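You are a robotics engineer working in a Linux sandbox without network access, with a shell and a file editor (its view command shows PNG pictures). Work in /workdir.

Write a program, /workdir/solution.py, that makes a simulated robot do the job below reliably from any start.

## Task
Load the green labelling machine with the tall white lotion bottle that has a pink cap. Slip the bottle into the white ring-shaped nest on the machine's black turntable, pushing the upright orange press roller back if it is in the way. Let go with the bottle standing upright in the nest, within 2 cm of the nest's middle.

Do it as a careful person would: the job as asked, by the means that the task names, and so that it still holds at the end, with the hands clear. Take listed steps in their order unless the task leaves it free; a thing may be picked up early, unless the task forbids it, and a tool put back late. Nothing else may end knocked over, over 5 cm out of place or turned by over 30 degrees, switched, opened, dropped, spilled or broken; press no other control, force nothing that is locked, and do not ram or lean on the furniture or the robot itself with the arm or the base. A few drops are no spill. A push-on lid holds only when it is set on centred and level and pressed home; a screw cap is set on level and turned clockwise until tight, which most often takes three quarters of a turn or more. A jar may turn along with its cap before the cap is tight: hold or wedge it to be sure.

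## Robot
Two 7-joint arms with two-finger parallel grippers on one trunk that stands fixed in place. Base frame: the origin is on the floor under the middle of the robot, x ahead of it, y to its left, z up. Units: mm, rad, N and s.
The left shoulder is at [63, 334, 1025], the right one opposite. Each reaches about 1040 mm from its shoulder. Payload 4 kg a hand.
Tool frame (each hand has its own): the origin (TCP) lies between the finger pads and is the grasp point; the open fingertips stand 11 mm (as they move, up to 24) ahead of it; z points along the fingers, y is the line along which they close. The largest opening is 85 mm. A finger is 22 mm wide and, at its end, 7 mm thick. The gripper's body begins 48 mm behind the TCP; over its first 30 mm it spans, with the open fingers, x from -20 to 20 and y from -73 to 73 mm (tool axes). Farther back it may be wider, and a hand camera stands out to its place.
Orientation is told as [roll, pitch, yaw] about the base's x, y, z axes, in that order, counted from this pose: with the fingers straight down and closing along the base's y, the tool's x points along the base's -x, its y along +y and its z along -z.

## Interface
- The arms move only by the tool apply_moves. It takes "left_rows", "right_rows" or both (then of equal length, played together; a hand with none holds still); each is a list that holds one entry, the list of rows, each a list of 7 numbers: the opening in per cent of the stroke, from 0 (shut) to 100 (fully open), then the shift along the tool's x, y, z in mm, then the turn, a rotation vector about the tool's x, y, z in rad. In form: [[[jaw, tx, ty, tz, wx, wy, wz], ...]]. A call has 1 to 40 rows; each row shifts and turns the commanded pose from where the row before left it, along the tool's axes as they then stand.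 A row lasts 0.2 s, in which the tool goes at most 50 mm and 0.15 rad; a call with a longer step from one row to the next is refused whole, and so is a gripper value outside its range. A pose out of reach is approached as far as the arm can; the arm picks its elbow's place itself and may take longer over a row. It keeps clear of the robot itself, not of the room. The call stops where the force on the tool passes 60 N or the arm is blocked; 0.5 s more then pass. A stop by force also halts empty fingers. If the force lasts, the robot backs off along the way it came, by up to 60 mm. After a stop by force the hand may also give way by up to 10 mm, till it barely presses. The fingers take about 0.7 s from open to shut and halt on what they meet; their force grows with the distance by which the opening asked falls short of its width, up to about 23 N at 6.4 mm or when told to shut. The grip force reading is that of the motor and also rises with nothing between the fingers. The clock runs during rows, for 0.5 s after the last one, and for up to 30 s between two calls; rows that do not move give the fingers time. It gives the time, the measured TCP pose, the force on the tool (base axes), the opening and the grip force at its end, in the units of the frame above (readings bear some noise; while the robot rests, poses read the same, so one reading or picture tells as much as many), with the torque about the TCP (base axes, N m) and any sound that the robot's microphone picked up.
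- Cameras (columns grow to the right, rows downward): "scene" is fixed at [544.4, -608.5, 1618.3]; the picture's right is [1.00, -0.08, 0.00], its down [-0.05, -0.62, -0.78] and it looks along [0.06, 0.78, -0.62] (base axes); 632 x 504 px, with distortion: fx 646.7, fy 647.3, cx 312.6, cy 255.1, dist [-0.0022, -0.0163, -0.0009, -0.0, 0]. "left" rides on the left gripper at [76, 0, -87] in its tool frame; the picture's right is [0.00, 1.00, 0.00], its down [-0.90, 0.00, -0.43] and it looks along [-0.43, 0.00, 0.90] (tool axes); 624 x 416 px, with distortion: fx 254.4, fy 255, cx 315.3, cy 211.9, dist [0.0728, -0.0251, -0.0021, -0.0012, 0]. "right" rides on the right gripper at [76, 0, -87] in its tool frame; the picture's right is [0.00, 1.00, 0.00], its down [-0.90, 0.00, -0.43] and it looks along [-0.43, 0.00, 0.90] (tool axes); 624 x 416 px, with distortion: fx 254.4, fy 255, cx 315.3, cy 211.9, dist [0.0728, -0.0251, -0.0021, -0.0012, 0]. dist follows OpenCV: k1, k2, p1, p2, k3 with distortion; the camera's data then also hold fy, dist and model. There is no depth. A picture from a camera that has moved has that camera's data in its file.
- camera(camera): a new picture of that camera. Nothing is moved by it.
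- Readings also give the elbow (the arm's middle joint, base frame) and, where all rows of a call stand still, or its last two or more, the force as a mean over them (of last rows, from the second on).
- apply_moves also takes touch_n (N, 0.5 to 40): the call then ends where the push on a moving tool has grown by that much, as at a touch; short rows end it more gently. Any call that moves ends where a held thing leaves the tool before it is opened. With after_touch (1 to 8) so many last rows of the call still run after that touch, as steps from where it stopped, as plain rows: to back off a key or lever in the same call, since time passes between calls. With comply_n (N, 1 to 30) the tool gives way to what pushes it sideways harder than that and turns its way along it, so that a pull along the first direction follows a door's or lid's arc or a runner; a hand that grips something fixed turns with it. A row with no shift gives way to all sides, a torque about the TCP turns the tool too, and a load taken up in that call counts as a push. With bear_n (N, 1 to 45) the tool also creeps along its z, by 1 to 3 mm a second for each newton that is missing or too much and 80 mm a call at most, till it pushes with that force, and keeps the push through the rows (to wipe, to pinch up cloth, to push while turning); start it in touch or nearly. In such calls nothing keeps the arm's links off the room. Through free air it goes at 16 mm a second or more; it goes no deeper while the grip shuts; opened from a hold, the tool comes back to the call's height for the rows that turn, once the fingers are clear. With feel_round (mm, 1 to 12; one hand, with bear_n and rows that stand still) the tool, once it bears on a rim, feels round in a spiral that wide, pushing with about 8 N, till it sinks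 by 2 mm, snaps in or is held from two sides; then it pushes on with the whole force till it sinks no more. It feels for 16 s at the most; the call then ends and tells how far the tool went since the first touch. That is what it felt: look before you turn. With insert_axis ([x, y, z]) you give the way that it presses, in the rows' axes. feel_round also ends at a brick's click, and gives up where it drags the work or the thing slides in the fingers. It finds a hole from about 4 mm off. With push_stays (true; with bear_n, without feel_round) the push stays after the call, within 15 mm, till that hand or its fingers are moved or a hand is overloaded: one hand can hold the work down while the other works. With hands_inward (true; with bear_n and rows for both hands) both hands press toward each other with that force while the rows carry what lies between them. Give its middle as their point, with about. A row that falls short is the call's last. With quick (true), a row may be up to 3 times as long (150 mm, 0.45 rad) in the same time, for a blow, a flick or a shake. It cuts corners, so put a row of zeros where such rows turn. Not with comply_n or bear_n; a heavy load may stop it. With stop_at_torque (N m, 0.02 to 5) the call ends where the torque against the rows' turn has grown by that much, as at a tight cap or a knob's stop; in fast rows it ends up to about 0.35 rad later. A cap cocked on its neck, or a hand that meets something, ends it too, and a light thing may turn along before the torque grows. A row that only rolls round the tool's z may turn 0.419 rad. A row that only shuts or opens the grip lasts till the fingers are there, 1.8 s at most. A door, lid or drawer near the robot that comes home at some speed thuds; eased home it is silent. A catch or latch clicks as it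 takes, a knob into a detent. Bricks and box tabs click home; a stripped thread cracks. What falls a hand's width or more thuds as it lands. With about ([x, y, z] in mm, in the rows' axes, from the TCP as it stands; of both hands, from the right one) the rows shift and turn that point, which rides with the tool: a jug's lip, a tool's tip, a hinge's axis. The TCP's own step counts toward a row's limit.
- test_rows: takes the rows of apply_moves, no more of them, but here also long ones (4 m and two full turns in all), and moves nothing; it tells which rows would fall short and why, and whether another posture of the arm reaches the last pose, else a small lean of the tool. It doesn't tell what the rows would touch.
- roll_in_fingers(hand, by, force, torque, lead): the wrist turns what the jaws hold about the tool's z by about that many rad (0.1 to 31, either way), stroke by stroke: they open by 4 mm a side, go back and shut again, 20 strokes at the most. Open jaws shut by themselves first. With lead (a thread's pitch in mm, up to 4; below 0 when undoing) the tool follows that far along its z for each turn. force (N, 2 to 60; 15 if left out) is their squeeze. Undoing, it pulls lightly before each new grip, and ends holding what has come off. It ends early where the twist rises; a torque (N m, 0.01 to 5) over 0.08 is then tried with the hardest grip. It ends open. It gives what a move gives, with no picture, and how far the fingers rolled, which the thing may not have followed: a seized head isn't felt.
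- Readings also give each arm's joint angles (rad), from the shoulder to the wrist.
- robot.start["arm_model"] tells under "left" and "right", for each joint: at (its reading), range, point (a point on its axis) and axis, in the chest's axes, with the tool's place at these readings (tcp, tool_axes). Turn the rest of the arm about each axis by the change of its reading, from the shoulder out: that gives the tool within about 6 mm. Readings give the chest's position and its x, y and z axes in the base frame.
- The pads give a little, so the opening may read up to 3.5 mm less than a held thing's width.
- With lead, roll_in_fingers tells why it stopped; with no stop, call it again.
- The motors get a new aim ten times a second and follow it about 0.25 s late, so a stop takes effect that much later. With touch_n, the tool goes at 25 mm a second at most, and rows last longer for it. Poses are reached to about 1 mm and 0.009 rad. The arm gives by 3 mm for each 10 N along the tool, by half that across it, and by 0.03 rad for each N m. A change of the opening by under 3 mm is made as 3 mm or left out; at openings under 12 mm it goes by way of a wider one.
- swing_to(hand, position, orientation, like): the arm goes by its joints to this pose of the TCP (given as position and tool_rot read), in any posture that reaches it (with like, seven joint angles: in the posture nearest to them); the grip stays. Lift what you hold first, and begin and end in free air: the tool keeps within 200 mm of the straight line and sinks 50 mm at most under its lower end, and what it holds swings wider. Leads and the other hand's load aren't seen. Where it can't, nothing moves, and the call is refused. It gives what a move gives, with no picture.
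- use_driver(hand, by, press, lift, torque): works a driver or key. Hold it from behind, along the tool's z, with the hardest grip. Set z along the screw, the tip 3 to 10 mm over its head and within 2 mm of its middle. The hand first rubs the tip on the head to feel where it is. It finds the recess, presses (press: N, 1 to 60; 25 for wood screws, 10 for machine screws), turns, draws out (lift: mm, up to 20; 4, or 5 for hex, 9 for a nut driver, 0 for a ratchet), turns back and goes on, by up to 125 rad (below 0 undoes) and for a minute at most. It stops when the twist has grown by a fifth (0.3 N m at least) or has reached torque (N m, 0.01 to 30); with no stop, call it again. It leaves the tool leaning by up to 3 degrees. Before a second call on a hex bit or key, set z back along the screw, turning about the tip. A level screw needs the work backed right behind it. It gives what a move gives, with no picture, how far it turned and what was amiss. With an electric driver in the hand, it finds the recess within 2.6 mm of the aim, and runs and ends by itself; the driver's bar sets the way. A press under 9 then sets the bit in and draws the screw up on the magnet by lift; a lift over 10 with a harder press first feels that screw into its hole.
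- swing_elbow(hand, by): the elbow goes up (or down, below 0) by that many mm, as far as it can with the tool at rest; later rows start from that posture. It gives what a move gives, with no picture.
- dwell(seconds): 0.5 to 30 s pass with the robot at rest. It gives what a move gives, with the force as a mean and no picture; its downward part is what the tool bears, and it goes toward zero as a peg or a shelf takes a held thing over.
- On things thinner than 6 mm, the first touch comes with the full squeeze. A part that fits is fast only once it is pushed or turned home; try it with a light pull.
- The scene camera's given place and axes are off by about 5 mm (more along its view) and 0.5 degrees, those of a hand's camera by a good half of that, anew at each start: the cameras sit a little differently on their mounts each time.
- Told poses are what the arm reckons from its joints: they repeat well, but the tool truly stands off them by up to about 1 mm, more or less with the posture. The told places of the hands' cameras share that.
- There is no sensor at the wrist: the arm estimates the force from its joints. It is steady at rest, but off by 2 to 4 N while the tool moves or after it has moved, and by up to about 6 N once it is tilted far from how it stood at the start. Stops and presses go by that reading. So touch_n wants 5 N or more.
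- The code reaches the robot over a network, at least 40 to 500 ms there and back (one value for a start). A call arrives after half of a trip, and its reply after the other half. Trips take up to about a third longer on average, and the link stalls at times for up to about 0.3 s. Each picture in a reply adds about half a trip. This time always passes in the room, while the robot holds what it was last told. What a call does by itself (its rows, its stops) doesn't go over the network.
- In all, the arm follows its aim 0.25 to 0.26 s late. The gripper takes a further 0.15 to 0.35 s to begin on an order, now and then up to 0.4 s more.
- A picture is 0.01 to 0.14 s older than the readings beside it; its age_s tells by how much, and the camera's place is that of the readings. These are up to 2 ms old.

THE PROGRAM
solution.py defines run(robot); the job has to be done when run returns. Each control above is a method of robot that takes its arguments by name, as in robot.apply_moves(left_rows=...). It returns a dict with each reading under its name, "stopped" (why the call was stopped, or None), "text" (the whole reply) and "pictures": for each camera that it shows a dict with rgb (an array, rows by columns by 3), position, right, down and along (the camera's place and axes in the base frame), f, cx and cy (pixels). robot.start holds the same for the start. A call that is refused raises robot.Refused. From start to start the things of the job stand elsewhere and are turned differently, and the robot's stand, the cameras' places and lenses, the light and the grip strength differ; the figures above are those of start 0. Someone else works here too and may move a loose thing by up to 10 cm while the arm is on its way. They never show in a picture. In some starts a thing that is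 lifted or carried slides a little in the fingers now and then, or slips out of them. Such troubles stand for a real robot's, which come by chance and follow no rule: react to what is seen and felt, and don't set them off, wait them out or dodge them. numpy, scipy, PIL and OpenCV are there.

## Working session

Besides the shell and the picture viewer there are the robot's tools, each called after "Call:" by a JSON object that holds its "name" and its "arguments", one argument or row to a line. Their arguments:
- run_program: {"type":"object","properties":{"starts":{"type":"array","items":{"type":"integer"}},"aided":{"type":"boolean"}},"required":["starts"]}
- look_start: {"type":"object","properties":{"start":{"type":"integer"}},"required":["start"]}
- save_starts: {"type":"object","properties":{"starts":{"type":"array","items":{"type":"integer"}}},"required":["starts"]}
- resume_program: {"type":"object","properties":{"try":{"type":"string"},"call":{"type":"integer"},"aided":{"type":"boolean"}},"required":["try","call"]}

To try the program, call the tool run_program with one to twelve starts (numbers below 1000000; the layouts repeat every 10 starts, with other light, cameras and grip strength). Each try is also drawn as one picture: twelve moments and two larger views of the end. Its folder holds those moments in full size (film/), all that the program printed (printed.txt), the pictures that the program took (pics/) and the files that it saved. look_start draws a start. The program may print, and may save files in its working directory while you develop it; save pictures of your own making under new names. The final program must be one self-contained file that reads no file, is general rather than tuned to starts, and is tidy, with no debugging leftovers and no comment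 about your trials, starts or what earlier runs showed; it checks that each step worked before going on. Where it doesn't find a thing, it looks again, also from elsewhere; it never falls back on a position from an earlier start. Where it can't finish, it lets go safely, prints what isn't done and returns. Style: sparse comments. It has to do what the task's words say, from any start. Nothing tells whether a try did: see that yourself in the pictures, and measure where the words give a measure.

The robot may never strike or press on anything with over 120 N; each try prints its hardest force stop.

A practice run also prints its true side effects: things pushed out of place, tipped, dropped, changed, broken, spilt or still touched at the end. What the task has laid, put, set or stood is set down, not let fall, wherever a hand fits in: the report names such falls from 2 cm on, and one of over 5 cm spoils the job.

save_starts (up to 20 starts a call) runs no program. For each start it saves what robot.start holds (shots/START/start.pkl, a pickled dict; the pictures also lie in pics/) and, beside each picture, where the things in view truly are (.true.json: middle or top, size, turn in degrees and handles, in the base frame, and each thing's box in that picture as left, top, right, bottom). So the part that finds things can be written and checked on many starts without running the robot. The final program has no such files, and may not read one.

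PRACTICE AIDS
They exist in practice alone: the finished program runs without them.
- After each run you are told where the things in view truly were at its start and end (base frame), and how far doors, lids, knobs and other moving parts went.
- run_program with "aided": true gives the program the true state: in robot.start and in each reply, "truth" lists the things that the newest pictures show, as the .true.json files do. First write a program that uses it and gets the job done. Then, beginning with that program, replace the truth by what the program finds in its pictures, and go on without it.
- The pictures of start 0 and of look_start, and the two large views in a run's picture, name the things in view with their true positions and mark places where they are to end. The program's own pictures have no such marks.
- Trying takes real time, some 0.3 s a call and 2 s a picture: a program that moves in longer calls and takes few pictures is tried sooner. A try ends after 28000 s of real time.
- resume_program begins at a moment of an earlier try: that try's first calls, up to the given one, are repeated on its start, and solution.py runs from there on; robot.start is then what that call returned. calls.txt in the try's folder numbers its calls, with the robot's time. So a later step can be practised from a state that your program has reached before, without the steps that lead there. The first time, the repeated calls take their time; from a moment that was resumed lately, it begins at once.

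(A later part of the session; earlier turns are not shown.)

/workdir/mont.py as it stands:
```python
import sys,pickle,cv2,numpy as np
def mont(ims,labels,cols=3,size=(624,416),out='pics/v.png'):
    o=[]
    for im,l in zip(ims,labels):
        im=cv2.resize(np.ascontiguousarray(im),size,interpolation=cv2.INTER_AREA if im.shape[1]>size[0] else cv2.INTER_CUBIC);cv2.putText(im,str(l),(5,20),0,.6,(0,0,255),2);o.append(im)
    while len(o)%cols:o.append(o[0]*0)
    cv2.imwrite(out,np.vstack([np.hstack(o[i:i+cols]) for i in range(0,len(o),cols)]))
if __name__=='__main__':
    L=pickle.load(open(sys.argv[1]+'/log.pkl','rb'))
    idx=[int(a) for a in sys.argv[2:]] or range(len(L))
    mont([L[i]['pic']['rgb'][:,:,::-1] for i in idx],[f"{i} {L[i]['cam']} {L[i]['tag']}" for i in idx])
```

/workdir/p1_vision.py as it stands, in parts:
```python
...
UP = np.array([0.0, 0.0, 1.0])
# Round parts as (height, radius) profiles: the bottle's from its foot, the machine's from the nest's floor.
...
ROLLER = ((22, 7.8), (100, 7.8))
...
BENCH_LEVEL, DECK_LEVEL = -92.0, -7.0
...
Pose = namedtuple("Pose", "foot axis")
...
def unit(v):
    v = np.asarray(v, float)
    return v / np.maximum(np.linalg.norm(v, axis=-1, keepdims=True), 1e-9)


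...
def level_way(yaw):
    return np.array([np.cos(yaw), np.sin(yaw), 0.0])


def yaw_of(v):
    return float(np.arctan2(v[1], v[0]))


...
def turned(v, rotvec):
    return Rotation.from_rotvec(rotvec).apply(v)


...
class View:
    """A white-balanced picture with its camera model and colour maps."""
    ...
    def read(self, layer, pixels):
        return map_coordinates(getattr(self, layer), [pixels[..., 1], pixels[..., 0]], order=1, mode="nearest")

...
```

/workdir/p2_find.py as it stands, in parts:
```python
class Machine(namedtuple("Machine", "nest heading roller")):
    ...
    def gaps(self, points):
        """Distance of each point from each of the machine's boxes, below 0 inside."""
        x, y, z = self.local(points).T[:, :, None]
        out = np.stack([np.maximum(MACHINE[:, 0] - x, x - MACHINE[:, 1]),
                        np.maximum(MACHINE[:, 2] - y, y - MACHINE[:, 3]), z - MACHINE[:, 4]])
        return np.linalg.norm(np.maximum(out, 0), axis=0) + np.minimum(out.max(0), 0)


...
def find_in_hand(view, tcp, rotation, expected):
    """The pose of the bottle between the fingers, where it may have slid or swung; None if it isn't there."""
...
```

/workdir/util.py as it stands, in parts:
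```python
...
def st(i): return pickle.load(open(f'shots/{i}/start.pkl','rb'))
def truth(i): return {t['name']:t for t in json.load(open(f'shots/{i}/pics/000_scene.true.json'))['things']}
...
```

```bash
cd /workdir && cat p2_find.py && cat base.py && cat kin.py && cat util.py && cat dv.py
```

```text
class Machine(namedtuple("Machine", "nest heading roller")):
    """The nest's floor, the yaw from there to the roller, and the roller's distance from the nest's middle."""

    def local(self, points):
        return turned(np.reshape(points, (-1, 3)) - self.nest, -self.heading * UP)

    def gaps(self, points):
        """Distance of each point from each of the machine's boxes, below 0 inside."""
        x, y, z = self.local(points).T[:, :, None]
        out = np.stack([np.maximum(MACHINE[:, 0] - x, x - MACHINE[:, 1]),
                        np.maximum(MACHINE[:, 2] - y, y - MACHINE[:, 3]), z - MACHINE[:, 4]])
        return np.linalg.norm(np.maximum(out, 0), axis=0) + np.minimum(out.max(0), 0)


def in_workspace(point):
    return 350 < point[0] < 1250 and abs(point[1]) < 750 and 650 < point[2] < 1250


def ring_score(view, nests):
    """How much each place looks like a white ring, dark inside and outside, on green."""
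    near = unit(flat(view.origin - nests))[:, None]
    side = np.cross(near, UP)

    def read(layer, radius, height, degrees):
        t = np.radians(degrees)[:, None]
        points = nests[:, None] + height * UP + radius * (np.cos(t) * near + np.sin(t) * side)
        return view.read(layer, view.project(points))

    rim = np.sort(read("white", 28, RING_HEIGHT, np.arange(0, 360, 20)), 1)[:, 2:8].mean(1)
    inside = read("light", 18, RING_HEIGHT, np.arange(-50, 51, 25)).mean(1)
    outside = np.sort(read("light", 37, RING_HEIGHT, np.arange(80, 281, 20)), 1)[:, 4:9].mean(1)
    green = read("green", 55, DECK_LEVEL, np.arange(-90, 91, 15)).mean(1)
    return (rim - np.maximum(inside, outside)) * np.minimum(green / 0.5, 1) * view.sees(nests)


def find_nest(views):
    """The middle of the nest's floor, or None."""
    found = []
    for view in views:
        on_green = cv2.blur(view.green, (71, 71)) > 0.15
        dark = (view.light < 0.38) & (view.green < 0.4) & on_green
        for blob in blobs(dark, 15)[:40]:
            ray = view.ray(blob.centre)
            centres = view.origin + np.geomspace(120, 1400, 100)[:, None] * ray - RING_HEIGHT / 2 * UP
            nests = np.array([c for c in centres if in_workspace(c)]).reshape(-1, 3)
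            scores = ring_score(view, nests) if len(nests) else [0]
            if max(scores) > 0.12:
                pose, match = fit_edges([view], ring_edges, Pose(nests[np.argmax(scores)], UP), 40 * np.eye(3))
                found.append((match * ring_score(view, pose.foot[None])[0], match, pose, view))
    found = sorted((f for f in found if f[0] > 0.12 and f[1] > 0.7), key=lambda f: -f[0])
    if not found:
        return None
    best = found[0][2].foot
    rays = [(view.origin, unit(pose.foot - view.origin)) for _, _, pose, view in found
            if np.linalg.norm(pose.foot - best) < 0.12 * np.linalg.norm(best - view.origin)]
    across = [np.eye(3) - np.outer(ray, ray) for _, ray in rays]
    return np.linalg.solve(sum(across) + 0.005 * np.eye(3),
                           sum(a @ origin for a, (origin, _) in zip(across, rays)) + 0.005 * best)


def find_machine(views, nest):
    """The machine's pose, told by where the roller stands beside the nest, or None."""
    spots = nest + np.array([(x, y, 0) for x, y in product(np.arange(-60, 61, 2.0), repeat=2)])
    column = spots[:, None] + np.linspace(28, 94, 8)[:, None] * UP
    scores = sum(view.read("orange", view.project(column)).mean(1) for view in views)
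    if scores.max() < 0.5:
        return None
    guess = Pose(spots[scores > 0.92 * scores.max()].mean(0), UP)
    pose, match = fit_edges(views, roller_edges, guess, 10 * np.eye(3)[:2], reach=4)
    way = flat(pose.foot - nest)
    distance = float(np.linalg.norm(way))
    return Machine(nest, yaw_of(way), distance) if match > 0.3 and 8 < distance < ROLLER_BACK + 15 else None


def cap_score(view, cap):
    """How pink the picture is at a supposed cap, and not round it."""
    facing = Pose(cap, unit(view.origin - cap))
    inner, outer = (np.minimum(view.read("pink", view.project(circle(facing, 0, r, 12))) / 0.5, 1).mean()
                    for r in (7, 24))
    return (inner - outer) * view.sees(cap)


def body_score(view, pose):
    """How much the white body stands out at a supposed bottle."""
    spine = pose.foot + np.linspace(8, 100, 12)[:, None] * pose.axis
    side = unit(np.cross(spine - view.origin, pose.axis))
    inner, outer = (view.read("white", view.project([spine + r * side, spine - r * side])) for r in (17, 29))
    return np.clip(inner - outer, -0.05, 0.2).mean() + 0.1 * inner.mean()


def is_upright(pose):
    return pose.axis[2] > np.cos(0.2)


def fit_bottle(views, pose, rise=8.0):
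    """Refine the pose of a bottle that stands or lies."""
    shifts = np.diag([20, 20, rise])
    turns = () if is_upright(pose) else (0.2 * UP, 0.02 * np.cross(pose.axis, UP))
    pose, _ = fit_edges(views, cap_edges, pose, shifts * [1, 1, 0.3])
    return fit_edges(views, bottle_edges, pose, shifts, turns)


def bottle_guesses(view, blob, machine):
    """Standing and lying poses, on the bench or the machine, that would put the cap on this pink blob."""
    for level, upright in product((BENCH_LEVEL, DECK_LEVEL / 2), (True, False)):
        cap = view.at_height(blob.centre, machine.nest[2] + level + (CAP_MIDDLE if upright else BODY_RADIUS))
        if not (in_workspace(cap) and 250 < blob.area * view.pixel_size(cap) ** 2 < 1900):
            continue
        axes = [UP] if upright else [level_way(a) for a in np.radians(np.arange(0, 360, 8))]
        pose = max((Pose(cap - CAP_MIDDLE * a, a) for a in axes), key=lambda p: body_score(view, p))
        gaps = machine.gaps([cap, pose.foot + 70 * pose.axis])
        over_deck = machine.gaps(flat(pose.foot + 70 * pose.axis) + (machine.nest[2] + BENCH_LEVEL) * UP)[0, 0] < 5
        if gaps.min() > 3 and over_deck == (level > BENCH_LEVEL):
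            yield pose


def find_bottle(views, machine):
    """The bottle's pose, or None."""
    best, best_score = None, 0.0
    for view in views:
        for blob in blobs(view.pink > 0.35, 20)[:12]:
            for guess in bottle_guesses(view, blob, machine):
                pose, match = fit_bottle([view], guess)
                cap = pose.foot + CAP_MIDDLE * pose.axis
                own = cap_score(view, cap)
                if own < 0.6 or match < 0.45:
                    continue
                others = sum(max(cap_score(v, cap), 0) for v in views if v is not view)
                score = match + own + 2 * body_score(view, pose) + 0.3 * others - 0.1 * view.pixel_size(cap)
                if score > best_score:
                    best, best_score = pose, score
    return best


def find_in_hand(view, tcp, rotation, expected):
    """The pose of the bottle between the fingers, where it may have slid or swung; None if it isn't there."""
    ahead, closing, along = rotation.T
    shifts, turns = (20 * ahead, 20 * along, 5 * closing), (0.3 * closing, 0.02 * along)

    def fit(guess):
        pose, _ = fit_edges([view], cap_edges, guess, shifts, (0.1 * closing,), reach=4)
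        pose, match = fit_edges([view], bottle_edges, pose, shifts, turns, reach=4)
        between = np.linalg.norm(np.cross(tcp - pose.foot, pose.axis)) < 35
        return match * between * (cap_score(view, pose.foot + CAP_MIDDLE * pose.axis) > 0.6), pose

    tries = [fit(expected)]
    if tries[0][0] < 0.75:
        for blob in blobs(view.pink > 0.35, 800)[:1]:
            ray = view.ray(blob.centre)
            cap = view.origin + ray * view.f * np.sqrt(880 / blob.area / (ray @ view.axes[2]) ** 3)
            for swing in np.radians([0, -8, 8, -18, 18, -32, 32, -50, 50]):
                axis = turned(expected.axis, swing * closing)
                tries.append(fit(Pose(cap - CAP_MIDDLE * axis, axis)))
    match, pose = max(tries, key=lambda t: t[0])
    return pose if match > 0.4 else None


def ring_shows(view, nest, bottle):
    """Whether the ring, white against its turntable, shows round the bottle's foot."""
    covered = cv2.dilate(view.region(bottle, BODY), np.ones((5, 5), np.uint8))
    rim = view.project(circle(Pose(nest, UP), RING_HEIGHT, 28, 36))
    table = view.project(circle(Pose(nest, UP), 0, 36, 36))
    free = map_coordinates(covered, [rim[:, 1], rim[:, 0]], order=0) == 0
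    bright = view.read("white", rim) > view.read("light", table) + 0.15
    return np.sum(free & bright) >= max(5, 0.5 * np.sum(free))

import numpy as np, pickle
from scipy.spatial.transform import Rotation as Rot
np.set_printoptions(precision=2,suppress=True)
R0=np.diag([-1.,1,-1])
def tool_rot(tilt,yaw):
    s,c=np.sin(tilt),np.cos(tilt)
    return Rot.from_euler('z',yaw).as_matrix()@np.array([[s,0,c],[0,-1,0],[c,0,-s]])
class X:
    def __init__(s,robot):
        s.r=robot;s.last=robot.start;s.jaw={'left':100,'right':100};s.log=[];s.cmd={}
    def pose(s,h): return np.array(s.last[h+'_position']),Rot.from_euler('xyz',s.last[h+'_tool_rot']).as_matrix()@R0
    def keep(s,r,tag=''):
        s.last={**s.last,**r}
        if r.get('stopped'): print('STOP',r['stopped'])
        return r
    def move(s,h,p,R=None,step=35,turn=.12,jaw=None,hold=0,**kw):
        P,Q=s.cmd.get(h) or s.pose(h); R=Q if R is None else R
        if jaw is not None: s.jaw[h]=jaw
        w=Rot.from_matrix(Q.T@R).as_rotvec();d=np.array(p)-P
        n=int(max(1,np.ceil(np.linalg.norm(d)/step),np.ceil(np.linalg.norm(w)/turn)))
        rows=[[s.jaw[h],*map(float,(Q@Rot.from_rotvec(w*i/n).as_matrix()).T@d/n),*map(float,w/n)] for i in range(n)]+[[s.jaw[h],0,0,0,0,0,0]]*hold
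        r=s.keep(s.r.apply_moves(**{h+'_rows':[rows]},**kw))
        P,Q=s.pose(h)
        s.cmd[h]=(np.array(p,float),R) if not r['stopped'] and np.linalg.norm(P-p)<4 else None
        if r['stopped'] or 'note' in r['text'] or s.cmd[h] is None: print([l for l in r['text'].split('\n') if not l.startswith(('left_','right_','chest','time_s'))])
        print(h,r['time_s'],P,'err',P-p,'F',r[h+'_contact_force'],'w',r[h+'_width'],r[h+'_grip_force'],'q',r[h+'_joint angles'])
        return r
    def swing(s,h,p,R,like):
        r=s.keep(s.r.swing_to(hand=h,position=list(map(float,p)),orientation=list(map(float,Rot.from_matrix(R@R0).as_euler('xyz'))),like=like))
        s.cmd[h]=None;print(h,r['time_s'],r[h+'_joint angles'])
    def shot(s,cam,tag):
        r=s.r.camera(camera=cam)
        s.log.append(dict(tag=tag,cam=cam,pic=r['pictures'][cam],truth=r.get('truth'),pose={h:s.pose(h) for h in('left','right')},width={h:s.last[h+'_width'] for h in('left','right')}))
        pickle.dump(s.log,open('log.pkl','wb'))
        return r
def thing(r,name):
    return next(t for t in r['truth'] if t['name']==name)
def bot(r):
    t=thing(r,'lotion bottle');print('   bottle',t['centre'],t['tilt'],t['yaw']);return np.array(t['centre'])
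import numpy as np
from scipy.spatial.transform import Rotation as Rot
R0=np.diag([-1.,1,-1])
def tool_rot(tilt,yaw):
    s,c=np.sin(tilt),np.cos(tilt)
    return Rot.from_euler('z',yaw).as_matrix()@np.array([[s,0,c],[0,-1,0],[c,0,-s]])
def fk(m,q,chest):
    R=np.eye(3);t=np.zeros(3);pts=[];axs=[]
    for p,a,d in zip(np.array(m['point']),np.array(m['axis']),np.array(q)-m['at']):
        pts.append(R@p+t+chest);axs.append(R@a)
        r=Rot.from_rotvec(a/np.linalg.norm(a)*d).as_matrix()
        t=t+R@(p-r@p);R=R@r
    return R@m['tcp']+t+chest,R@np.array(m['tool_axes']).T,np.array(pts),np.array(axs)
def ik(m,chest,p,R,q0):
    q=np.array(q0,float);lim=np.array(m['range'])
    for i in range(100):
        P,Q,pts,axs=fk(m,q,chest)
        e=np.r_[(p-P)/300,Rot.from_matrix(R@Q.T).as_rotvec()]
        if np.linalg.norm(e)<1e-3: break
        J=np.vstack([np.cross(axs,P-pts).T/300,axs.T])
        dq=J.T@np.linalg.solve(J@J.T+.002*np.eye(6),e)
        q=np.clip(q+dq*min(1,.3/np.abs(dq).max()),lim[:,0]+.05,lim[:,1]-.05)
    return q,np.linalg.norm(e),pts
if __name__=='__main__':
    from util import *
    np.set_printoptions(precision=2,suppress=True)
    for s in (0,1):
      d=st(s);ch=np.array(d['chest position'])
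      for h,sg in(('left',1),('right',-1)):
        m=d['arm_model'][h]
        print(h,m['at'],np.linalg.norm(np.array(m['point'][1])-m['point'][3]),np.linalg.norm(np.array(m['point'][5])-m['point'][3]),np.linalg.norm(np.array(m['point'][5])-m['tcp']))
        for p,t,y in(((540,sg*220,1260),20,-sg*15),((560,sg*200,1250),25,-sg*15),((595,-57,975),30,-30 if sg>0 else 25),((809,-225,1090),30,-30 if sg>0 else 8)):
            q,e,pts=ik(m,ch,np.array(p,float),tool_rot(np.radians(t),np.radians(y)),[0,0,0,1.4,0,.3,0])
            print(p,q,round(e,4),pts[3],pts[5])
import cv2,numpy as np,pickle,json
def st(i): return pickle.load(open(f'shots/{i}/start.pkl','rb'))
def truth(i): return {t['name']:t for t in json.load(open(f'shots/{i}/pics/000_scene.true.json'))['things']}
def K(p): return np.array([[p['f'],0,p['cx']],[0,p.get('fy',p['f']),p['cy']],[0,0,1.]])
def Rm(p): return np.array([p['right'],p['down'],p['along']],float)
def ray(p,uv):
    n=cv2.undistortPoints(np.array([[uv]],float),K(p),np.array(p['dist'],float))[0,0]
    d=Rm(p).T@np.array([n[0],n[1],1]); return d/np.linalg.norm(d)
def proj(p,X):
    X=(np.atleast_2d(X)-np.array(p['position']))@Rm(p).T
    return cv2.projectPoints(X.astype(float),np.zeros(3),np.zeros(3),K(p),np.array(p['dist'],float))[0][:,0]
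def tri(os,ds):
    A=sum(np.eye(3)-np.outer(d,d) for d in ds); b=sum((np.eye(3)-np.outer(d,d))@o for o,d in zip(os,ds))
    X=np.linalg.solve(A,b); return X,[round(float(np.linalg.norm(np.cross(X-o,d))),1) for o,d in zip(os,ds)]
import pickle,glob,cv2,numpy as np
from mont import mont
np.set_printoptions(precision=2,suppress=True,linewidth=160)
def logs(pat):
    for f in sorted(glob.glob(f'runs/{pat}/log.pkl')): yield f.split('/')[1],pickle.load(open(f,'rb'))
def T(l,n='lotion bottle'):
    t=next(t for t in l['truth'] if n in t['name']);return np.array(t.get('centre',t.get('top')))
def draw(l,v,edges,z=4,pad=15):
    im=cv2.resize(l['pic']['rgb'][:,:,::-1],None,fx=z,fy=z,interpolation=cv2.INTER_CUBIC);al=[]
    for p,n,k in edges:
        uv=(v.project(p)+.5)*z-.5;al.append(uv)
        for u,m in zip(uv,n): cv2.circle(im,tuple(map(int,u.round())),1,(255,0,0),-1)
    al=np.vstack(al);c=(al.min(0)+al.max(0))/2;h=np.ptp(al,axis=0).max()/2+pad*z
    return cv2.getRectSubPix(im,(int(2*h),int(2*h)),tuple(map(float,c)))
```

```bash
cd /workdir && cat solution.py | tail -n 90 && cat t7.py t8.py && ls runs runs/005_start0 runs/005_start0/pics
```

```text
import numpy as np, pickle
from scipy.spatial.transform import Rotation as Rot
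np.set_printoptions(precision=2,suppress=True)
R0=np.diag([-1.,1,-1])
def tool_rot(tilt,yaw):
    s,c=np.sin(tilt),np.cos(tilt)
    return Rot.from_euler('z',yaw).as_matrix()@np.array([[s,0,c],[0,-1,0],[c,0,-s]])
class X:
    def __init__(s,robot):
        s.r=robot;s.last=robot.start;s.jaw={'left':100,'right':100};s.log=[];s.cmd={}
    def pose(s,h): return np.array(s.last[h+'_position']),Rot.from_euler('xyz',s.last[h+'_tool_rot']).as_matrix()@R0
    def keep(s,r,tag=''):
        s.last={**s.last,**r}
        if r.get('stopped'): print('STOP',r['stopped'])
        return r
    def move(s,h,p,R=None,step=35,turn=.12,jaw=None,hold=0,**kw):
        P,Q=s.cmd.get(h) or s.pose(h); R=Q if R is None else R
        if jaw is not None: s.jaw[h]=jaw
        w=Rot.from_matrix(Q.T@R).as_rotvec();d=np.array(p)-P
        n=int(max(1,np.ceil(np.linalg.norm(d)/step),np.ceil(np.linalg.norm(w)/turn)))
        rows=[[s.jaw[h],*map(float,(Q@Rot.from_rotvec(w*i/n).as_matrix()).T@d/n),*map(float,w/n)] for i in range(n)]+[[s.jaw[h],0,0,0,0,0,0]]*hold
        r=s.keep(s.r.apply_moves(**{h+'_rows':[rows]},**kw))
        P,Q=s.pose(h)
        s.cmd[h]=(np.array(p,float),R) if not r['stopped'] and np.linalg.norm(P-p)<4 else None
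        if r['stopped'] or 'note' in r['text'] or s.cmd[h] is None: print([l for l in r['text'].split('\n') if not l.startswith(('left_','right_','chest','time_s'))])
        print(h,r['time_s'],P,'err',P-p,'F',r[h+'_contact_force'],'w',r[h+'_width'],r[h+'_grip_force'],'q',r[h+'_joint angles'])
        return r
    def swing(s,h,p,R,like):
        r=s.keep(s.r.swing_to(hand=h,position=list(map(float,p)),orientation=list(map(float,Rot.from_matrix(R@R0).as_euler('xyz'))),like=like))
        s.cmd[h]=None;print(h,r['time_s'],r[h+'_joint angles'])
    def shot(s,cam,tag):
        r=s.r.camera(camera=cam)
        s.log.append(dict(tag=tag,cam=cam,pic=r['pictures'][cam],truth=r.get('truth'),pose={h:s.pose(h) for h in('left','right')},width={h:s.last[h+'_width'] for h in('left','right')}))
        pickle.dump(s.log,open('log.pkl','wb'))
        return r
def thing(r,name):
    return next(t for t in r['truth'] if t['name']==name)
def bot(r):
    t=thing(r,'lotion bottle');print('   bottle',t['centre'],t['tilt'],t['yaw']);return np.array(t['centre'])
def run(robot):
    x=X(robot);rad=np.radians
    nest=np.array(thing(robot.start,'bottle labeller turntable nest')['top'])
    like=[-1.6,.33,-1.85,1.82,.13,.29,.19]
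    x.swing('left',(590,270,1260),tool_rot(rad(25),rad(-20)),like)
    x.swing('right',(590,-270,1260),tool_rot(rad(25),rad(20)),like)
    r=x.shot('left','survey');x.shot('right','survey');x.shot('scene','survey')
    b=bot(r)
    h='left';sh=np.array([63,334,1025]);tilt=rad(25)
    yawn=np.arctan2(*(nest-sh)[1::-1]);Rn=tool_rot(tilt,yawn);fn=np.array([np.cos(yawn),np.sin(yawn),0])
    x.move('right',(560,-400,1260),tool_rot(rad(25),rad(30)))
    s=nest+[0,0,72]
    x.move(h,s-fn*70+[0,0,110],Rn);r=x.shot(h,'nestfar');bot(r)
    x.move(h,s-fn*20+[0,0,45],Rn,step=25);r=x.shot(h,'nestover');b=bot(r)
    x.move(h,s-fn*70+[0,0,110],Rn)
    yaw=np.arctan2(*(b-sh)[1::-1]);R=tool_rot(tilt,yaw);f=np.array([np.cos(yaw),np.sin(yaw),0])
    g=b+[0,0,2]
    x.move(h,g-f*90+[0,0,190],R);r=x.shot(h,'far')
    b=bot(r);g=b+[0,0,2]
    x.move(h,g-f*75+[0,0,35],R);r=x.shot(h,'near')
    b=bot(r);g=b+[0,0,2]
    x.move(h,g,R,step=15);bot(x.shot(h,'around'))
    x.move(h,g,R,jaw=0,hold=4);bot(x.shot(h,'gripped'))
    def off(tag):
        b=bot(x.shot(h,tag));o=x.pose(h)[0]-b;print('   OFF',tag,o);return o
    x.move(h,g+[0,0,180],R,step=25);o=off('lifted')
    if x.last['left_width']<35 or np.linalg.norm(o)>65:
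        x.shot('right','lost');x.shot('scene','lost');return
    R=Rn;f=fn;c=nest+[0,0,70]
    for tag,d in (('before',-f*70+[0,0,80]),('before2',-f*50+[0,0,35]),('over',np.array([0,0,35])),('over2',np.array([0,0,26]))):
        x.move(h,c+o+d,R,step=25);o=off(tag)
        if x.last['left_width']<35 or np.linalg.norm(o)>65:
            x.shot('right','lost');x.shot('scene','lost');return
    x.move(h,c+o+[0,0,-4],R,step=3,touch_n=6);r=x.shot(h,'in');b=bot(r)
    p,_=x.pose(h)
    if b[2]<1056:
        x.move(h,p,R,jaw=75,hold=4)
        x.move(h,p-f*90+[0,0,40],R,step=20);r=x.shot(h,'back');bot(r);x.shot('right','back')
from dv import *
from util import st,truth
import time
exec(open('p1_vision.py').read()+open('p2_find.py').read())
def e(a,b): return None if a is None else (a-b).round(1)
for i in range(20):
    v=View(st(i)['pictures']['scene']);Tt=truth(i);n=np.array(Tt['bottle labeller turntable nest']['top']);b=np.array(Tt['lotion bottle']['centre'])-70*UP
    B=find_bottle([v],Machine(n,0,44));print('scene',i,e(find_nest([v]),n),B and (e(B.foot,b),B.axis[2]))
for name,L in logs('00[345]_*'):
    S=[l for l in L if l['tag']=='survey'];vs=[View(l['pic']) for l in S];n=T(S[0],'nest');b=T(S[0])-70*UP
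    t=time.time();N=find_nest(vs[:2]);M=find_machine(vs[:2],N);B=find_bottle(vs,M)
    print(name,e(N,n),[e(find_nest([v]),n) for v in vs[:2]],np.round(M[1:],2),e(B.foot,b),B.axis[2],[(lambda B:B and e(B.foot,b))(find_bottle([v],M)) for v in vs[:2]],round(time.time()-t,1))
    print('    ',[(l['tag'],(lambda B:B and e(B.foot+70*B.axis,T(l)))(find_bottle([View(l['pic'])],M))) for l in L if l['tag'] in('far','near','back')])
from dv import *
import time
exec(open('p1_vision.py').read()+open('p2_find.py').read())
for name,L in logs('00[45]_*'):
    G={l['tag']:l for l in L if l['cam']=='left'}
    n=T(G['nestfar'],'nest');vs=[View(G[k]['pic']) for k in('nestfar','nestover')]
    N,m=fit_edges(vs,ring_edges,Pose(n,UP),np.eye(3)*20);N=N.foot
    print(name,N-n,np.round(find_machine(vs,N)[1:],3))
    for k in ('gripped','lifted','before','before2','over','over2','in'):
        if k not in G: continue
        l=G[k];v=View(l['pic']);P,R=l['pose']['left'];t=time.time()
        B=find_in_hand(v,P,R,Pose(P-80*UP,UP))
        if B is None: print('  ',k,None);continue
        m=fit_edges([v],bottle_edges,B,np.eye(3)*.01,reach=2)[1]
        if k in('lifted','before2','over','over2','in'): print('  ',k,(B.foot+70*B.axis-N)-(T(l)-n),np.degrees(B.axis[:2]),round(m,2),ring_shows(v,N,B),round(time.time()-t,1))
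runs:
002_start1
003_start0
004_start1
004_start9
005_start0
005_start2
005_start3
005_start4
005_start5
005_start9

runs/005_start0:
calls.txt
film
film.png
log.pkl
pics
printed.txt
solution.py

runs/005_start0/pics:
000_left.json
000_left.png
000_right.json
000_right.png
000_scene.json
000_scene.png
005_left.json
005_left.png
006_right.json
006_right.png
007_scene.json
007_scene.png
010_left.json
010_left.png
013_left.json
013_left.png
016_left.json
016_left.png
019_left.json
019_left.png
021_left.json
021_left.png
023_left.json
023_left.png
026_left.json
026_left.png
028_left.json
028_left.png
031_left.json
031_left.png
033_left.json
033_left.png
035_left.json
035_left.png
038_left.json
038_left.png
041_left.json
041_left.png
042_right.json
042_right.png
```

```bash
cd /workdir && python - <<'E'
s=open('p1_vision.py').read()
s=s.replace("BODY = ((0, 20.2), (1, 22.3), (3, 23.2), (106, 23.2), (110, 21.5))","BODY = ((0, 21.0), (0.6, 22.2), (2, 22.7), (106, 22.7), (110, 21.5))")
s=s.replace("CAP = ((122.6, 15.3), (139, 15.3), (140, 14.3))","CAP = ((122.5, 14.75), (139.7, 14.75), (140, 14.6))")
open('p1_vision.py','w').write(s)
E
python t7.py; python t8.py; cat mont.py
```

```text
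scene 0 [ 7.8 -9.9  9.9] (array([16.1,  2.1,  4.3]), np.float64(1.0))
scene 1 None (array([ 7.2, -8.3,  3.5]), np.float64(1.0))
scene 2 [-9.7  1.2 -1.7] (array([-11.8,   1.8,   0.6]), np.float64(1.0))
scene 3 [-8.4 -8.6 -5.9] (array([-9.2, -5.3, -5.6]), np.float64(1.0))
scene 4 [ 1.8 -3.2  1.6] (array([-2.2,  2.1, -0.8]), np.float64(1.0))
scene 5 [-7.4 -2.7  7.9] (array([-17. ,   5.4,   0.6]), np.float64(1.0))
scene 6 [ 2.7  4.3 -9.7] (array([ 6.3,  1.2, -4.9]), np.float64(1.0))
scene 7 [ 4.8 -0.1  1.2] (array([ 3.9,  9.6, -3. ]), np.float64(1.0))
scene 8 None (array([17.5,  8.8,  2.4]), np.float64(1.0))
scene 9 [ 2.5 -3.8 10.8] (array([0.5, 8.1, 3.9]), np.float64(1.0))
scene 10 [-10.9   3.1   0.6] (array([-13. ,   7.6,  -1. ]), np.float64(1.0))
scene 11 None (array([-2.5, -1.1, -0.3]), np.float64(1.0))
scene 12 [-5.8  5.2  2.1] (array([-5.2, 11.8,  1. ]), np.float64(1.0))
scene 13 [ 1.8 -4.6  3.8] (array([-3.6,  3.4,  1.4]), np.float64(1.0))
scene 14 [ 7.3  1.  -1.1] (array([5.9, 2.7, 2.4]), np.float64(1.0))
scene 15 None (array([-12. ,  10.3,   0.1]), np.float64(1.0))
scene 16 [ 2.4 -8.2 -8.9] (array([ -0.2, -15.1,  -0.2]), np.float64(1.0))
scene 17 None (array([-14.7,   9.7,  -1.3]), np.float64(1.0))
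scene 18 [11.5 -5.   2.9] (array([13.9, -2. ,  2.8]), np.float64(1.0))
scene 19 [-7.8 -2.1  4.9] (array([-9.3,  0.4,  5.9]), np.float64(1.0))
003_start0 [ 3.8  0.9 -3. ] [array([ 3.3,  2.7, -0.3]), array([-5.2, -1.8,  5.4])] [ 0.01 44.08] [17.4  5.   2.1] 1.0 [array([ 6.7,  2. , -0.1]), array([2.4, 6.1, 2.4])] 0.5
     [('far', array([2.4, 1.2, 2.6])), ('near', array([2.2, 1. , 0.4])), ('back', None), ('back', array([-2.7,  0.2,  7.1])), ('back', None)]
004_start1 [5.4 2.4 1.2] [None, array([5.4, 2.4, 1.2])] [-0.01 39.89] [1.8 3.1 2.7] 1.0 [array([1.8, 3.1, 2.7]), array([ 4.5, -2.2,  4.8])] 0.4
     [('far', array([1.7, 2.9, 1.4])), ('near', array([-0.6,  3.9,  1.7])), ('back', array([0.5, 4.7, 2.2])), ('back', array([6.5, 5. , 0.9])), ('back', array([ 18.8, -14.4,   8.3]))]
004_start9 [-3.3 -0.3 -0.7] [array([-4.7,  0.5, -0.8]), array([-3.7, -0.6,  2.1])] [-0.01 41.85] [0.2 9.1 3.2] 1.0 [array([-3.6,  4.4,  4.1]), None] 0.4
     [('far', array([-1.6,  2.4,  5.2])), ('near', array([-0.4,  1.9,  0.9]))]
005_start0 [ 3.   1.8 -2.4] [array([ 3.9,  2.2, -1.3]), array([-3.6, -1.7,  5. ])] [ 0.02 43.27] [17.   4.1  2.8] 1.0 [array([5.2, 1.5, 0.7]), array([2.3, 7.1, 1.7])] 0.5
     [('far', array([2.1, 1.8, 3.9])), ('near', array([2.1, 0.7, 0.6])), ('back', array([1.8, 1.5, 1.8])), ('back', array([ 6.4,  8.1, -0.8]))]
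005_start2 [-0.5  0.6  2. ] [array([-1.6,  4. ,  5.9]), array([-0.7,  1.2, -0.2])] [ 0.03 42.97] [-12.3  -0.3   2.3] 1.0 [array([1.1, 1.6, 3.2]), array([-1. ,  1.3,  2.7])] 0.5
     [('far', array([-2.4,  2.3,  5.6])), ('near', array([-4. ,  1.9,  3.6]))]
005_start3 [ 2.  -0.6 -2.4] [array([ 3.2, -1.1, -2.2]), array([ 0.9, -0.7, -2.9])] [ 0.03 42.68] [-0.6  1.   1.5] 1.0 [array([-0.6,  1. ,  1.5]), array([ 0.4, -1.8, -2.1])] 0.4
     [('far', array([-1.7,  1. ,  1.9])), ('near', array([-3.8,  0.9,  1.4])), ('back', array([-4.4,  1.8,  2. ])), ('back', array([ 3.7,  2.5, -2.6]))]
005_start5 [-2.3 -3.7  2. ] [array([-2.4, -3.7,  1.9]), array([ 2. , -1.2, -4. ])] [ 0.01 42.33] [-3.2 -3.6  3.1] 1.0 [array([-3.2, -3.6,  3.1]), array([ 1.9, -1.9,  0.4])] 0.4
     [('far', array([-5.2, -0.2,  7.1])), ('near', array([-4.8, -0.5,  2.4])), ('back', array([-6.2,  1.2,  4.4])), ('back', array([ 3.9,  0.5, -2.2]))]
005_start9 [-3.4 -0.3 -0.9] [array([-4.9,  0.8, -0.7]), array([-3.8, -0.7,  1.8])] [-0.01 41.97] [0.2 9.2 3.1] 1.0 [array([-3.7,  4.1,  3.7]), None] 0.4
     [('far', array([-1.7,  2.7,  5.5])), ('near', array([-0.5,  1.8,  0.7]))]
004_start1 [ 2.51  3.07 -0.17] [-0.01 44.04]
   lifted [-2.13  1.37  0.47] [-0.29  0.15] 0.84 True 0.0
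   before2 [-0.64  0.39  0.21] [-0.37  0.09] 0.99 False 0.0
   over [-0.9   0.32  0.22] [-0.37  0.1 ] 0.92 True 0.0
   in [-0.82  0.35 -0.17] [-0.43  0.24] 0.94 True 0.0
004_start9 [-0.29  2.15 -0.82] [-0.02 44.21]
   lifted [0.59 0.48 1.44] [-0.2  -0.13] 0.87 True 0.2
   before2 [-0.23  0.18  1.82] [ 0.64 -0.29] 0.98 False 0.2
   over [0.56 0.34 1.22] [ 25.21 -18.65] 0.63 False 0.2
005_start0 [ 2.48  0.35 -0.54] [-0.01 44.49]
   lifted [ 0.8  -0.23  0.18] [ 0.09 -0.15] 0.87 False 0.0
   before2 [ 0.96 -0.53  1.1 ] [-0.32  0.08] 0.94 False 0.0
   over [ 0.43 -0.5   0.66] [-0.22 -0.01] 0.94 True 0.0
   over2 [ 0.63 -0.98  0.55] [-0.3   0.02] 0.93 True 0.0
   in [-0.01 -1.01  0.95] [-0.33  0.08] 0.96 True 0.0
005_start2 [-1.59  2.3   1.97] [-0.01 44.66]
   lifted [-1.05 -0.7   1.21] [-0.33  0.11] 0.8 False 0.0
   before2 [-0.12  1.19  1.59] [-0.06 -0.05] 0.97 False 0.0
   over [0.01 1.11 0.74] [-0.05 -0.06] 0.88 True 0.0
   over2 [0.52 0.49 1.87] [-0.07 -0.06] 0.91 True 0.0
   in [0.47 0.41 0.9 ] [-0.12 -0.04] 0.92 True 0.0
005_start3 [-1.95  1.1  -0.09] [-0.01 44.2 ]
   lifted [-0.34 -1.12  0.04] [-0.73  0.03] 0.65 True 0.2
   before2 [-0.04 -0.69 -0.32] [-0.3  -0.01] 0.99 False 0.0
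   over [-0.38 -0.41 -0.48] [-0.25 -0.02] 0.93 True 0.0
   over2 [-0.83 -0.27  0.28] [-0.29 -0.07] 0.88 True 0.0
   in [-0.26 -0.43  0.08] [-0.49  0.07] 0.92 True 0.0
005_start5 [-4.55 -0.22  2.5 ] [-0.01 43.74]
   lifted [ 0.37 -0.22 -0.5 ] [ 0.22 -0.  ] 0.71 False 0.2
   before2 [ 0.81 -0.33 -0.48] [0.16 0.02] 0.95 False 0.0
   over [ 0.34 -0.44 -0.57] [ 0.3 -0.1] 0.87 True 0.0
   over2 [ 0.47 -0.36  0.21] [ 0.28 -0.1 ] 0.87 True 0.0
   in [ 0.82  0.24 -0.45] [0.15 0.03] 0.92 True 0.0
005_start9 [-0.48  2.33 -0.53] [-0.02 44.41]
   lifted [0.98 0.01 0.96] [ 0.05 -0.14] 0.9 False 0.0
   before2 [ 0.61 -0.83  1.48] [ 0.25 -0.22] 0.92 False 0.0
   over [0.68 0.15 1.73] [ 0.24 -0.21] 0.92 True 0.0
   over2 [0.17 0.31 1.93] [ 0.21 -0.19] 0.93 True 0.0
   in [ 0.83 -0.31  1.41] [ 0.25 -0.03] 0.9 True 0.0
import sys,pickle,cv2,numpy as np
def mont(ims,labels,cols=3,size=(624,416),out='pics/v.png'):
    o=[]
    for im,l in zip(ims,labels):
        im=cv2.resize(np.ascontiguousarray(im),size,interpolation=cv2.INTER_AREA if im.shape[1]>size[0] else cv2.INTER_CUBIC);cv2.putText(im,str(l),(5,20),0,.6,(0,0,255),2);o.append(im)
    while len(o)%cols:o.append(o[0]*0)
    cv2.imwrite(out,np.vstack([np.hstack(o[i:i+cols]) for i in range(0,len(o),cols)]))
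if __name__=='__main__':
    L=pickle.load(open(sys.argv[1]+'/log.pkl','rb'))
    idx=[int(a) for a in sys.argv[2:]] or range(len(L))
    mont([L[i]['pic']['rgb'][:,:,::-1] for i in idx],[f"{i} {L[i]['cam']} {L[i]['tag']}" for i in idx])
```

View /workdir/runs/005_start0/film.png

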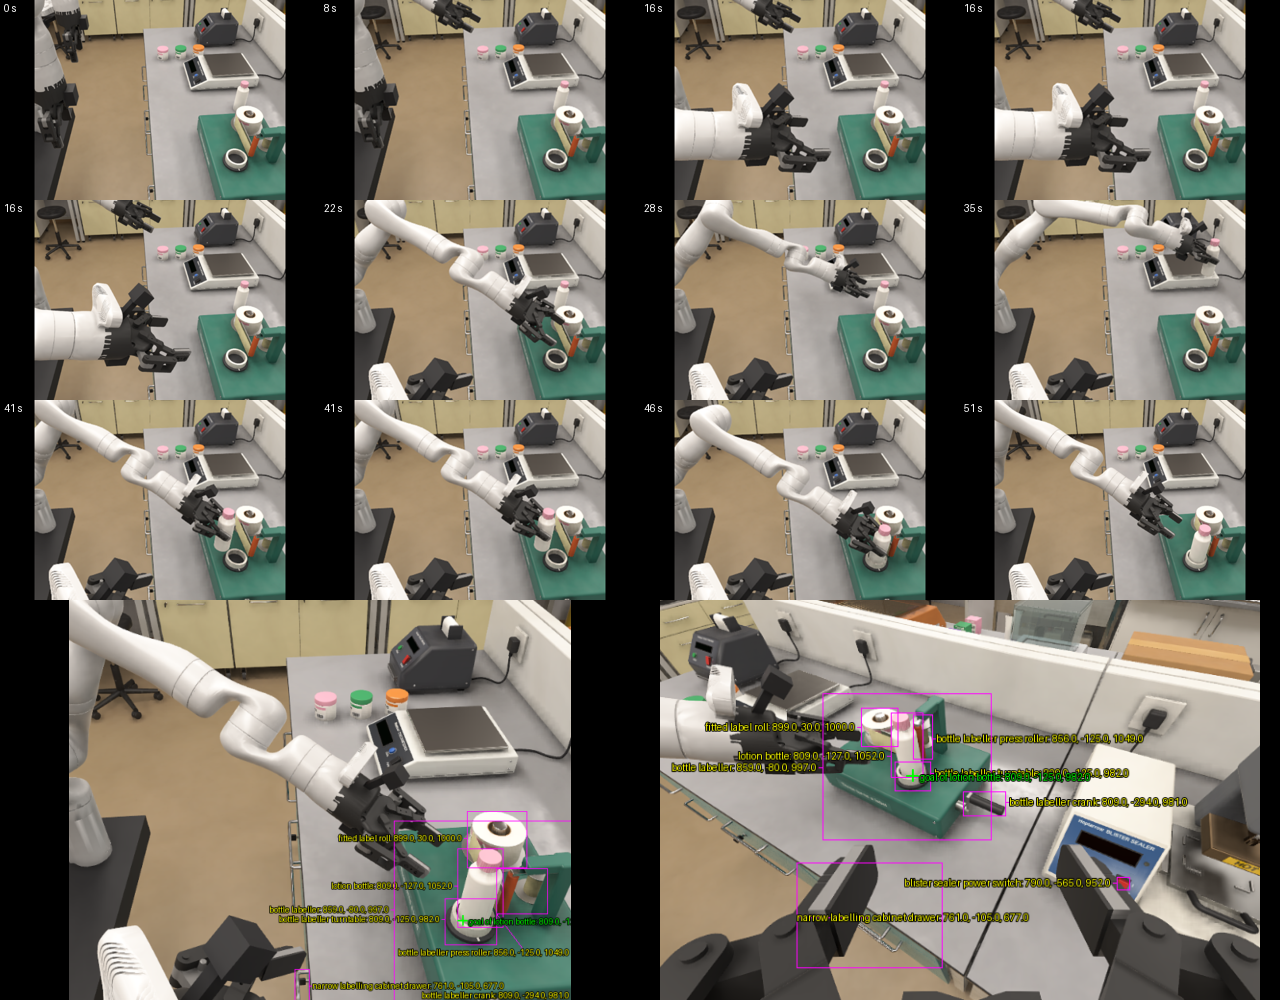

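```bash
cd /workdir && python - <<'E'
from util import *
np.set_printoptions(precision=0,suppress=True,linewidth=160)
for i in range(10):
    T=truth(i);d=st(i)
    n=np.array(T['bottle labeller turntable nest']['top']);b=np.array(T['lotion bottle']['centre'])
    print(i,'nest',n,'bottle',b,'rel',b-n,'L',np.array(d['left_position']),'R',np.array(d['right_position']),np.round(d['left_joint angles'],1))
    print('    ',[(k[:18],list(np.array(t.get('centre',t.get('top')))[:2].astype(int)-n[:2].astype(int))) for k,t in T.items() if not k.startswith(('bottle lab','lotion','fitted')) and np.array(t.get('centre',t.get('top')))[2]>880 and np.linalg.norm((np.array(t.get('centre',t.get('top')))-b)[:2])<300].__repr__().replace('np.int64',''))
d=st(0);print([k for k in d]);print(d['arm_model']['left']['range'])
E
cat runs/005_start4/printed.txt | tail -n 12; cat runs/005_start0/calls.txt | head -12 | cut -c1-200
```

```text
0 nest [ 809. -125.  982.] bottle [944. 210. 960.] rel [135. 335. -22.] L [ 326.  188. 1206.] R [ 344. -152. 1182.] [ 1. -0.  0.  1.  0.  2.  3.]
     []
1 nest [ 759. -225.  982.] bottle [703. 135. 960.] rel [-56. 360. -22.] L [ 329.  554. 1182.] R [ 349. -139. 1226.] [-0.  0.  1.  1. -0.  2. -2.]
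     []
2 nest [ 809. -125.  982.] bottle [844. 218. 960.] rel [ 35. 343. -22.] L [ 337.  168. 1182.] R [ 363.  -95. 1182.] [ 0.  0. -0.  1.  0.  2.  3.]
     []
3 nest [ 859. -125.  982.] bottle [666. 180. 960.] rel [-193.  305.  -22.] L [ 306.  579. 1182.] R [ 358. -118. 1182.] [-1.  0.  0.  1. -0.  2. -2.]
     []
4 nest [ 809. -175.  982.] bottle [724. 156. 960.] rel [-85. 331. -22.] L [ 318.  567. 1182.] R [ 353. -128. 1222.] [-0.  0.  0.  1. -0.  2. -2.]
     []
5 nest [ 809. -125.  982.] bottle [640.   1. 960.] rel [-169.  126.  -22.] L [ 352.  132. 1182.] R [ 325. -189. 1244.] [1. 0. 0. 1. 0. 2. 3.]
     []
6 nest [ 809. -225.  982.] bottle [776. 158. 960.] rel [-33. 383. -22.] L [ 342.  157. 1182.] R [ 397. -232. 1182.] [ 0.  0. -0.  1.  0.  2.  3.]
     []
7 nest [ 809. -225.  982.] bottle [638. -61. 960.] rel [-171.  164.  -22.] L [ 456.   58. 1182.] R [ 326. -186. 1242.] [ 0.  0. -0.  1.  0.  2.  2.]
     []
8 nest [ 759. -125.  982.] bottle [815. 141. 960.] rel [ 56. 266. -22.] L [ 346.  147. 1182.] R [ 348. -144. 1182.] [ 0.  0. -0.  1.  0.  2.  3.]
     []
9 nest [ 809. -225.  982.] bottle [595. -57. 960.] rel [-214.  168.  -22.] L [ 362.  101. 1224.] R [ 330. -180. 1182.] [ 1.  0. -0.  1.  0.  2.  2.]
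     []
['stopped', 'text', 'time_s', 'left_position', 'left_tool_rot', 'left_contact_force', 'left_wrist_torque', 'left_width', 'left_grip_force', 'left_joint angles', 'left_elbow', 'right_position', 'right_tool_rot', 'right_contact_force', 'right_wrist_torque', 'right_width', 'right_grip_force', 'right_joint angles', 'right_elbow', 'chest position', 'chest axes', 'pictures', 'arm_model']
[[-3.05433, 3.05433], [-2.19911, 2.19911], [-3.05433, 3.05433], [0.03491, 2.53073], [-3.05433, 3.05433], [-2.04204, 2.04204], [-3.05433, 3.05433]]
  File "solution.py", line 44, in run
    x.swing('left',(590,270,1260),tool_rot(rad(25),rad(-20)),like)
    ~~~~~~~^^^^^^^^^^^^^^^^^^^^^^^^^^^^^^^^^^^^^^^^^^^^^^^^^^^^^^^
  File "solution.py", line 29, in swing
    r=s.keep(s.r.swing_to(hand=h,position=list(map(float,p)),orientation=list(map(float,Rot.from_matrix(R@R0).as_euler('xyz'))),like=like))
             ~~~~~~~~~~~~^^^^^^^^^^^^^^^^^^^^^^^^^^^^^^^^^^^^^^^^^^^^^^^^^^^^^^^^^^^^^^^^^^^^^^^^^^^^^^^^^^^^^^^^^^^^^^^^^^^^^^^^^^^^^^^^^
           ~~~~~~~~~~~~^^
Refused: it found no way there; nothing moved
1 7.9 s swing_to
2 15.5 s swing_to
3 15.6 s camera
4 15.7 s camera
5 15.8 s camera
6 17.2 s apply_moves
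7 20.4 s apply_moves
8 20.5 s camera
9 21.9 s apply_moves
10 22.0 s camera
11 23.3 s apply_moves
12 25.9 s apply_moves
```

```bash
cd /workdir && python - <<'E'
from util import *
T=truth(0)
for k,t in T.items(): print({a:b for a,b in t.items() if a!='box'})
E
cat > p3_arm.py <<'E'


class Setback(Exception):
    """A step didn't work; the job is taken up again from a fresh look."""


def grip_frame(way, axis=UP, tilt=TILT):
    """Tool axes for fingers that point along `way`, dipped by `tilt`, with the camera on the side of `axis`."""
    along = np.cos(tilt) * way - np.sin(tilt) * axis
    ahead = np.sin(tilt) * way + np.cos(tilt) * axis
    return np.column_stack([ahead, np.cross(along, ahead), along])


def hand_outline(opening):
    """Corner points of the fingers, palm, camera and wrist in the tool frame."""
    half, tip = opening / 2, 24 - 13 * (opening / STROKE) ** 2
    sections = [((-11, 11), half, tip), ((-11, 11), half + 8, tip), ((-11, 11), half + 13, tip - 36),
                ((-20, 20), half + 30, -42), ((-20, 20), 73, -70), ((-20, 20), 73, -95),
                ((-62,), 17, -85), ((-62,), 17, -122), ((65, 100), 45, -75), ((65, 100), 45, -110),
                ((-35, 35), 35, -160), ((-40, 40), 40, -230), ((-45, 45), 45, -WRIST_BACK)]
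    return np.array([(x, side * y, z) for xs, y, z in sections for x in xs for side in (-1, 1)], float)


def clearance(machine, position, rotation, opening):
    """The hand's least distance from the machine and the bench."""
    points = position + hand_outline(opening) @ rotation.T
    return min(machine.gaps(points).min(), points[:, 2].min() - machine.nest[2] - BENCH_LEVEL)


class Arm:
    """One arm, moved in the base frame. `held` is the bottle's pose in the tool frame while it is gripped."""

    def __init__(self, robot, side):
        self.robot, self.side = robot, side
        self.outward = 1 if side == "left" else -1
        start = robot.start
        self.shoulder = start["chest position"] + np.dot(start["arm_model"][side]["point"][1], start["chest axes"])
        self.opening, self.held = STROKE, None
        self._note(start)

    def _note(self, reply):
        self.position = np.array(reply[f"{self.side}_position"], float)
        self.rotation = Rotation.from_euler("xyz", reply[f"{self.side}_tool_rot"]).as_matrix() @ TOOL_DOWN
        self.width = reply[f"{self.side}_width"]
        return reply["stopped"]

    def _play(self, steps, **options):
        rows = [[100 * self.opening / STROKE, *map(float, step)] for step in steps]
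        for first in range(0, len(rows), 40):
            stopped = self._note(self.robot.apply_moves(**{f"{self.side}_rows": [rows[first:first + 40]]}, **options))
            if stopped:
                return stopped
        return None

    def spare_reach(self, position, rotation):
        stretch = np.linalg.norm(position - WRIST_BACK * rotation[:, 2] - self.shoulder)
        return min(stretch - REACH[0], REACH[1] - stretch)

    def is_at(self, position, rotation):
        turn = Rotation.from_matrix(self.rotation.T @ rotation).magnitude()
        return np.linalg.norm(position - self.position) < 12 and turn < 0.06

    def slide(self, position, rotation=None, step=45.0, **options):
        """Go straight to a pose, easing in and out. Returns why the move was stopped, or None."""
        rotation = self.rotation if rotation is None else rotation
        shift = position - self.position
        turn = Rotation.from_matrix(self.rotation.T @ rotation).as_rotvec()
        count = int(1 + 1.5 * max(np.linalg.norm(shift) / step, np.linalg.norm(turn) / 0.14))
        t = np.linspace(0, 1, count + 1)
        done = t * t * (3 - 2 * t)
        return self._play([(*(turned(shift @ self.rotation, -a * turn) * (b - a)), *(turn * (b - a)))
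                           for a, b in zip(done, done[1:])], **options)

    def move(self, position, rotation=None, step=45.0, **options):
        """Go straight to a pose through free air."""
        rotation = self.rotation if rotation is None else rotation
        stopped = self.slide(position, rotation, step, **options)
        if stopped:
            raise Setback(f"the {self.side} hand was stopped: {stopped}")
        if not self.is_at(position, rotation):
            raise Setback(f"the {self.side} hand fell short")

    def swing(self, position, rotation):
        """Go to a pose high over the bench with the elbow out; where no way is found, from part of the way."""
        angles = Rotation.from_matrix(rotation @ TOOL_DOWN).as_euler("xyz")
        for share in (0.3, 0.4, 0.5, 1.0):
            try:
                self._note(self.robot.swing_to(hand=self.side, position=position.tolist(),
                                               orientation=angles.tolist(), like=ELBOW_OUT))
            except self.robot.Refused:
                turn = Rotation.from_matrix(self.rotation.T @ rotation).as_rotvec()
                self.slide(self.position + share * (position - self.position),
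                           self.rotation @ Rotation.from_rotvec(share * turn).as_matrix())
            if self.is_at(position, rotation):
                return

    def set_jaws(self, opening):
        self.opening = opening
        self._play(np.zeros((4, 6)))

    def look(self):
        return View(self.robot.camera(camera=self.side)["pictures"][self.side])

    def hold(self, bottle):
        self.held = Pose((bottle.foot - self.position) @ self.rotation, bottle.axis @ self.rotation)

    @property
    def bottle(self):
        return Pose(self.position + self.rotation @ self.held.foot, self.rotation @ self.held.axis)

    @property
    def grip_height(self):
        return float(-self.held.foot @ self.held.axis)

    @property
    def yaw(self):
        return yaw_of(np.cross(UP, self.rotation[:, 1]))

    def standing(self, foot, yaw):
        """The tool's pose that stands the held bottle upright on this spot."""
        axis, way = self.held.axis, level_way(yaw)
        forward = unit(np.cross(axis, [0, 1, 0]))
        rotation = np.column_stack([way, np.cross(UP, way), UP]) @ [forward, np.cross(axis, forward), axis]
        return foot - rotation @ self.held.foot, rotation

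    def check_hold(self):
        """Look where the bottle now sits in the fingers. Returns the picture, or None if it didn't tell."""
        if self.width < 12:
            raise Setback("the bottle slipped out of the fingers")
        view = self.look()
        bottle = find_in_hand(view, self.position, self.rotation, self.bottle)
        if bottle is None:
            return None
        self.hold(bottle)
        return view
E
python - <<'E'
import numpy as np
# sanity of the frames
exec(open('/workdir/p1_vision.py').read()); TILT=np.radians(25);STROKE=85
exec(open('/workdir/p3_arm.py').read())
R=grip_frame(level_way(.3));print(yaw_of(np.cross(UP,R[:,1])));a=UP@R;print(R@np.cross(a,[0,1,0]),level_way(.3))
E
```

```text
{'name': 'lotion bottle', 'centre': [944.0, 210.0, 960.0], 'size': [46.0, 46.0, 140.0], 'yaw': 65.0, 'tilt': 0, 'foot_top_z': [890.0, 1030.0]}
{'name': 'bottle labeller turntable nest', 'top': [809.0, -125.0, 982.0], 'size': [50.0, 50.0], 'yaw': -90.0}
0.3
[ 9.55336489e-01  2.95520207e-01 -4.26891359e-18] [0.95533649 0.29552021 0.        ]
```

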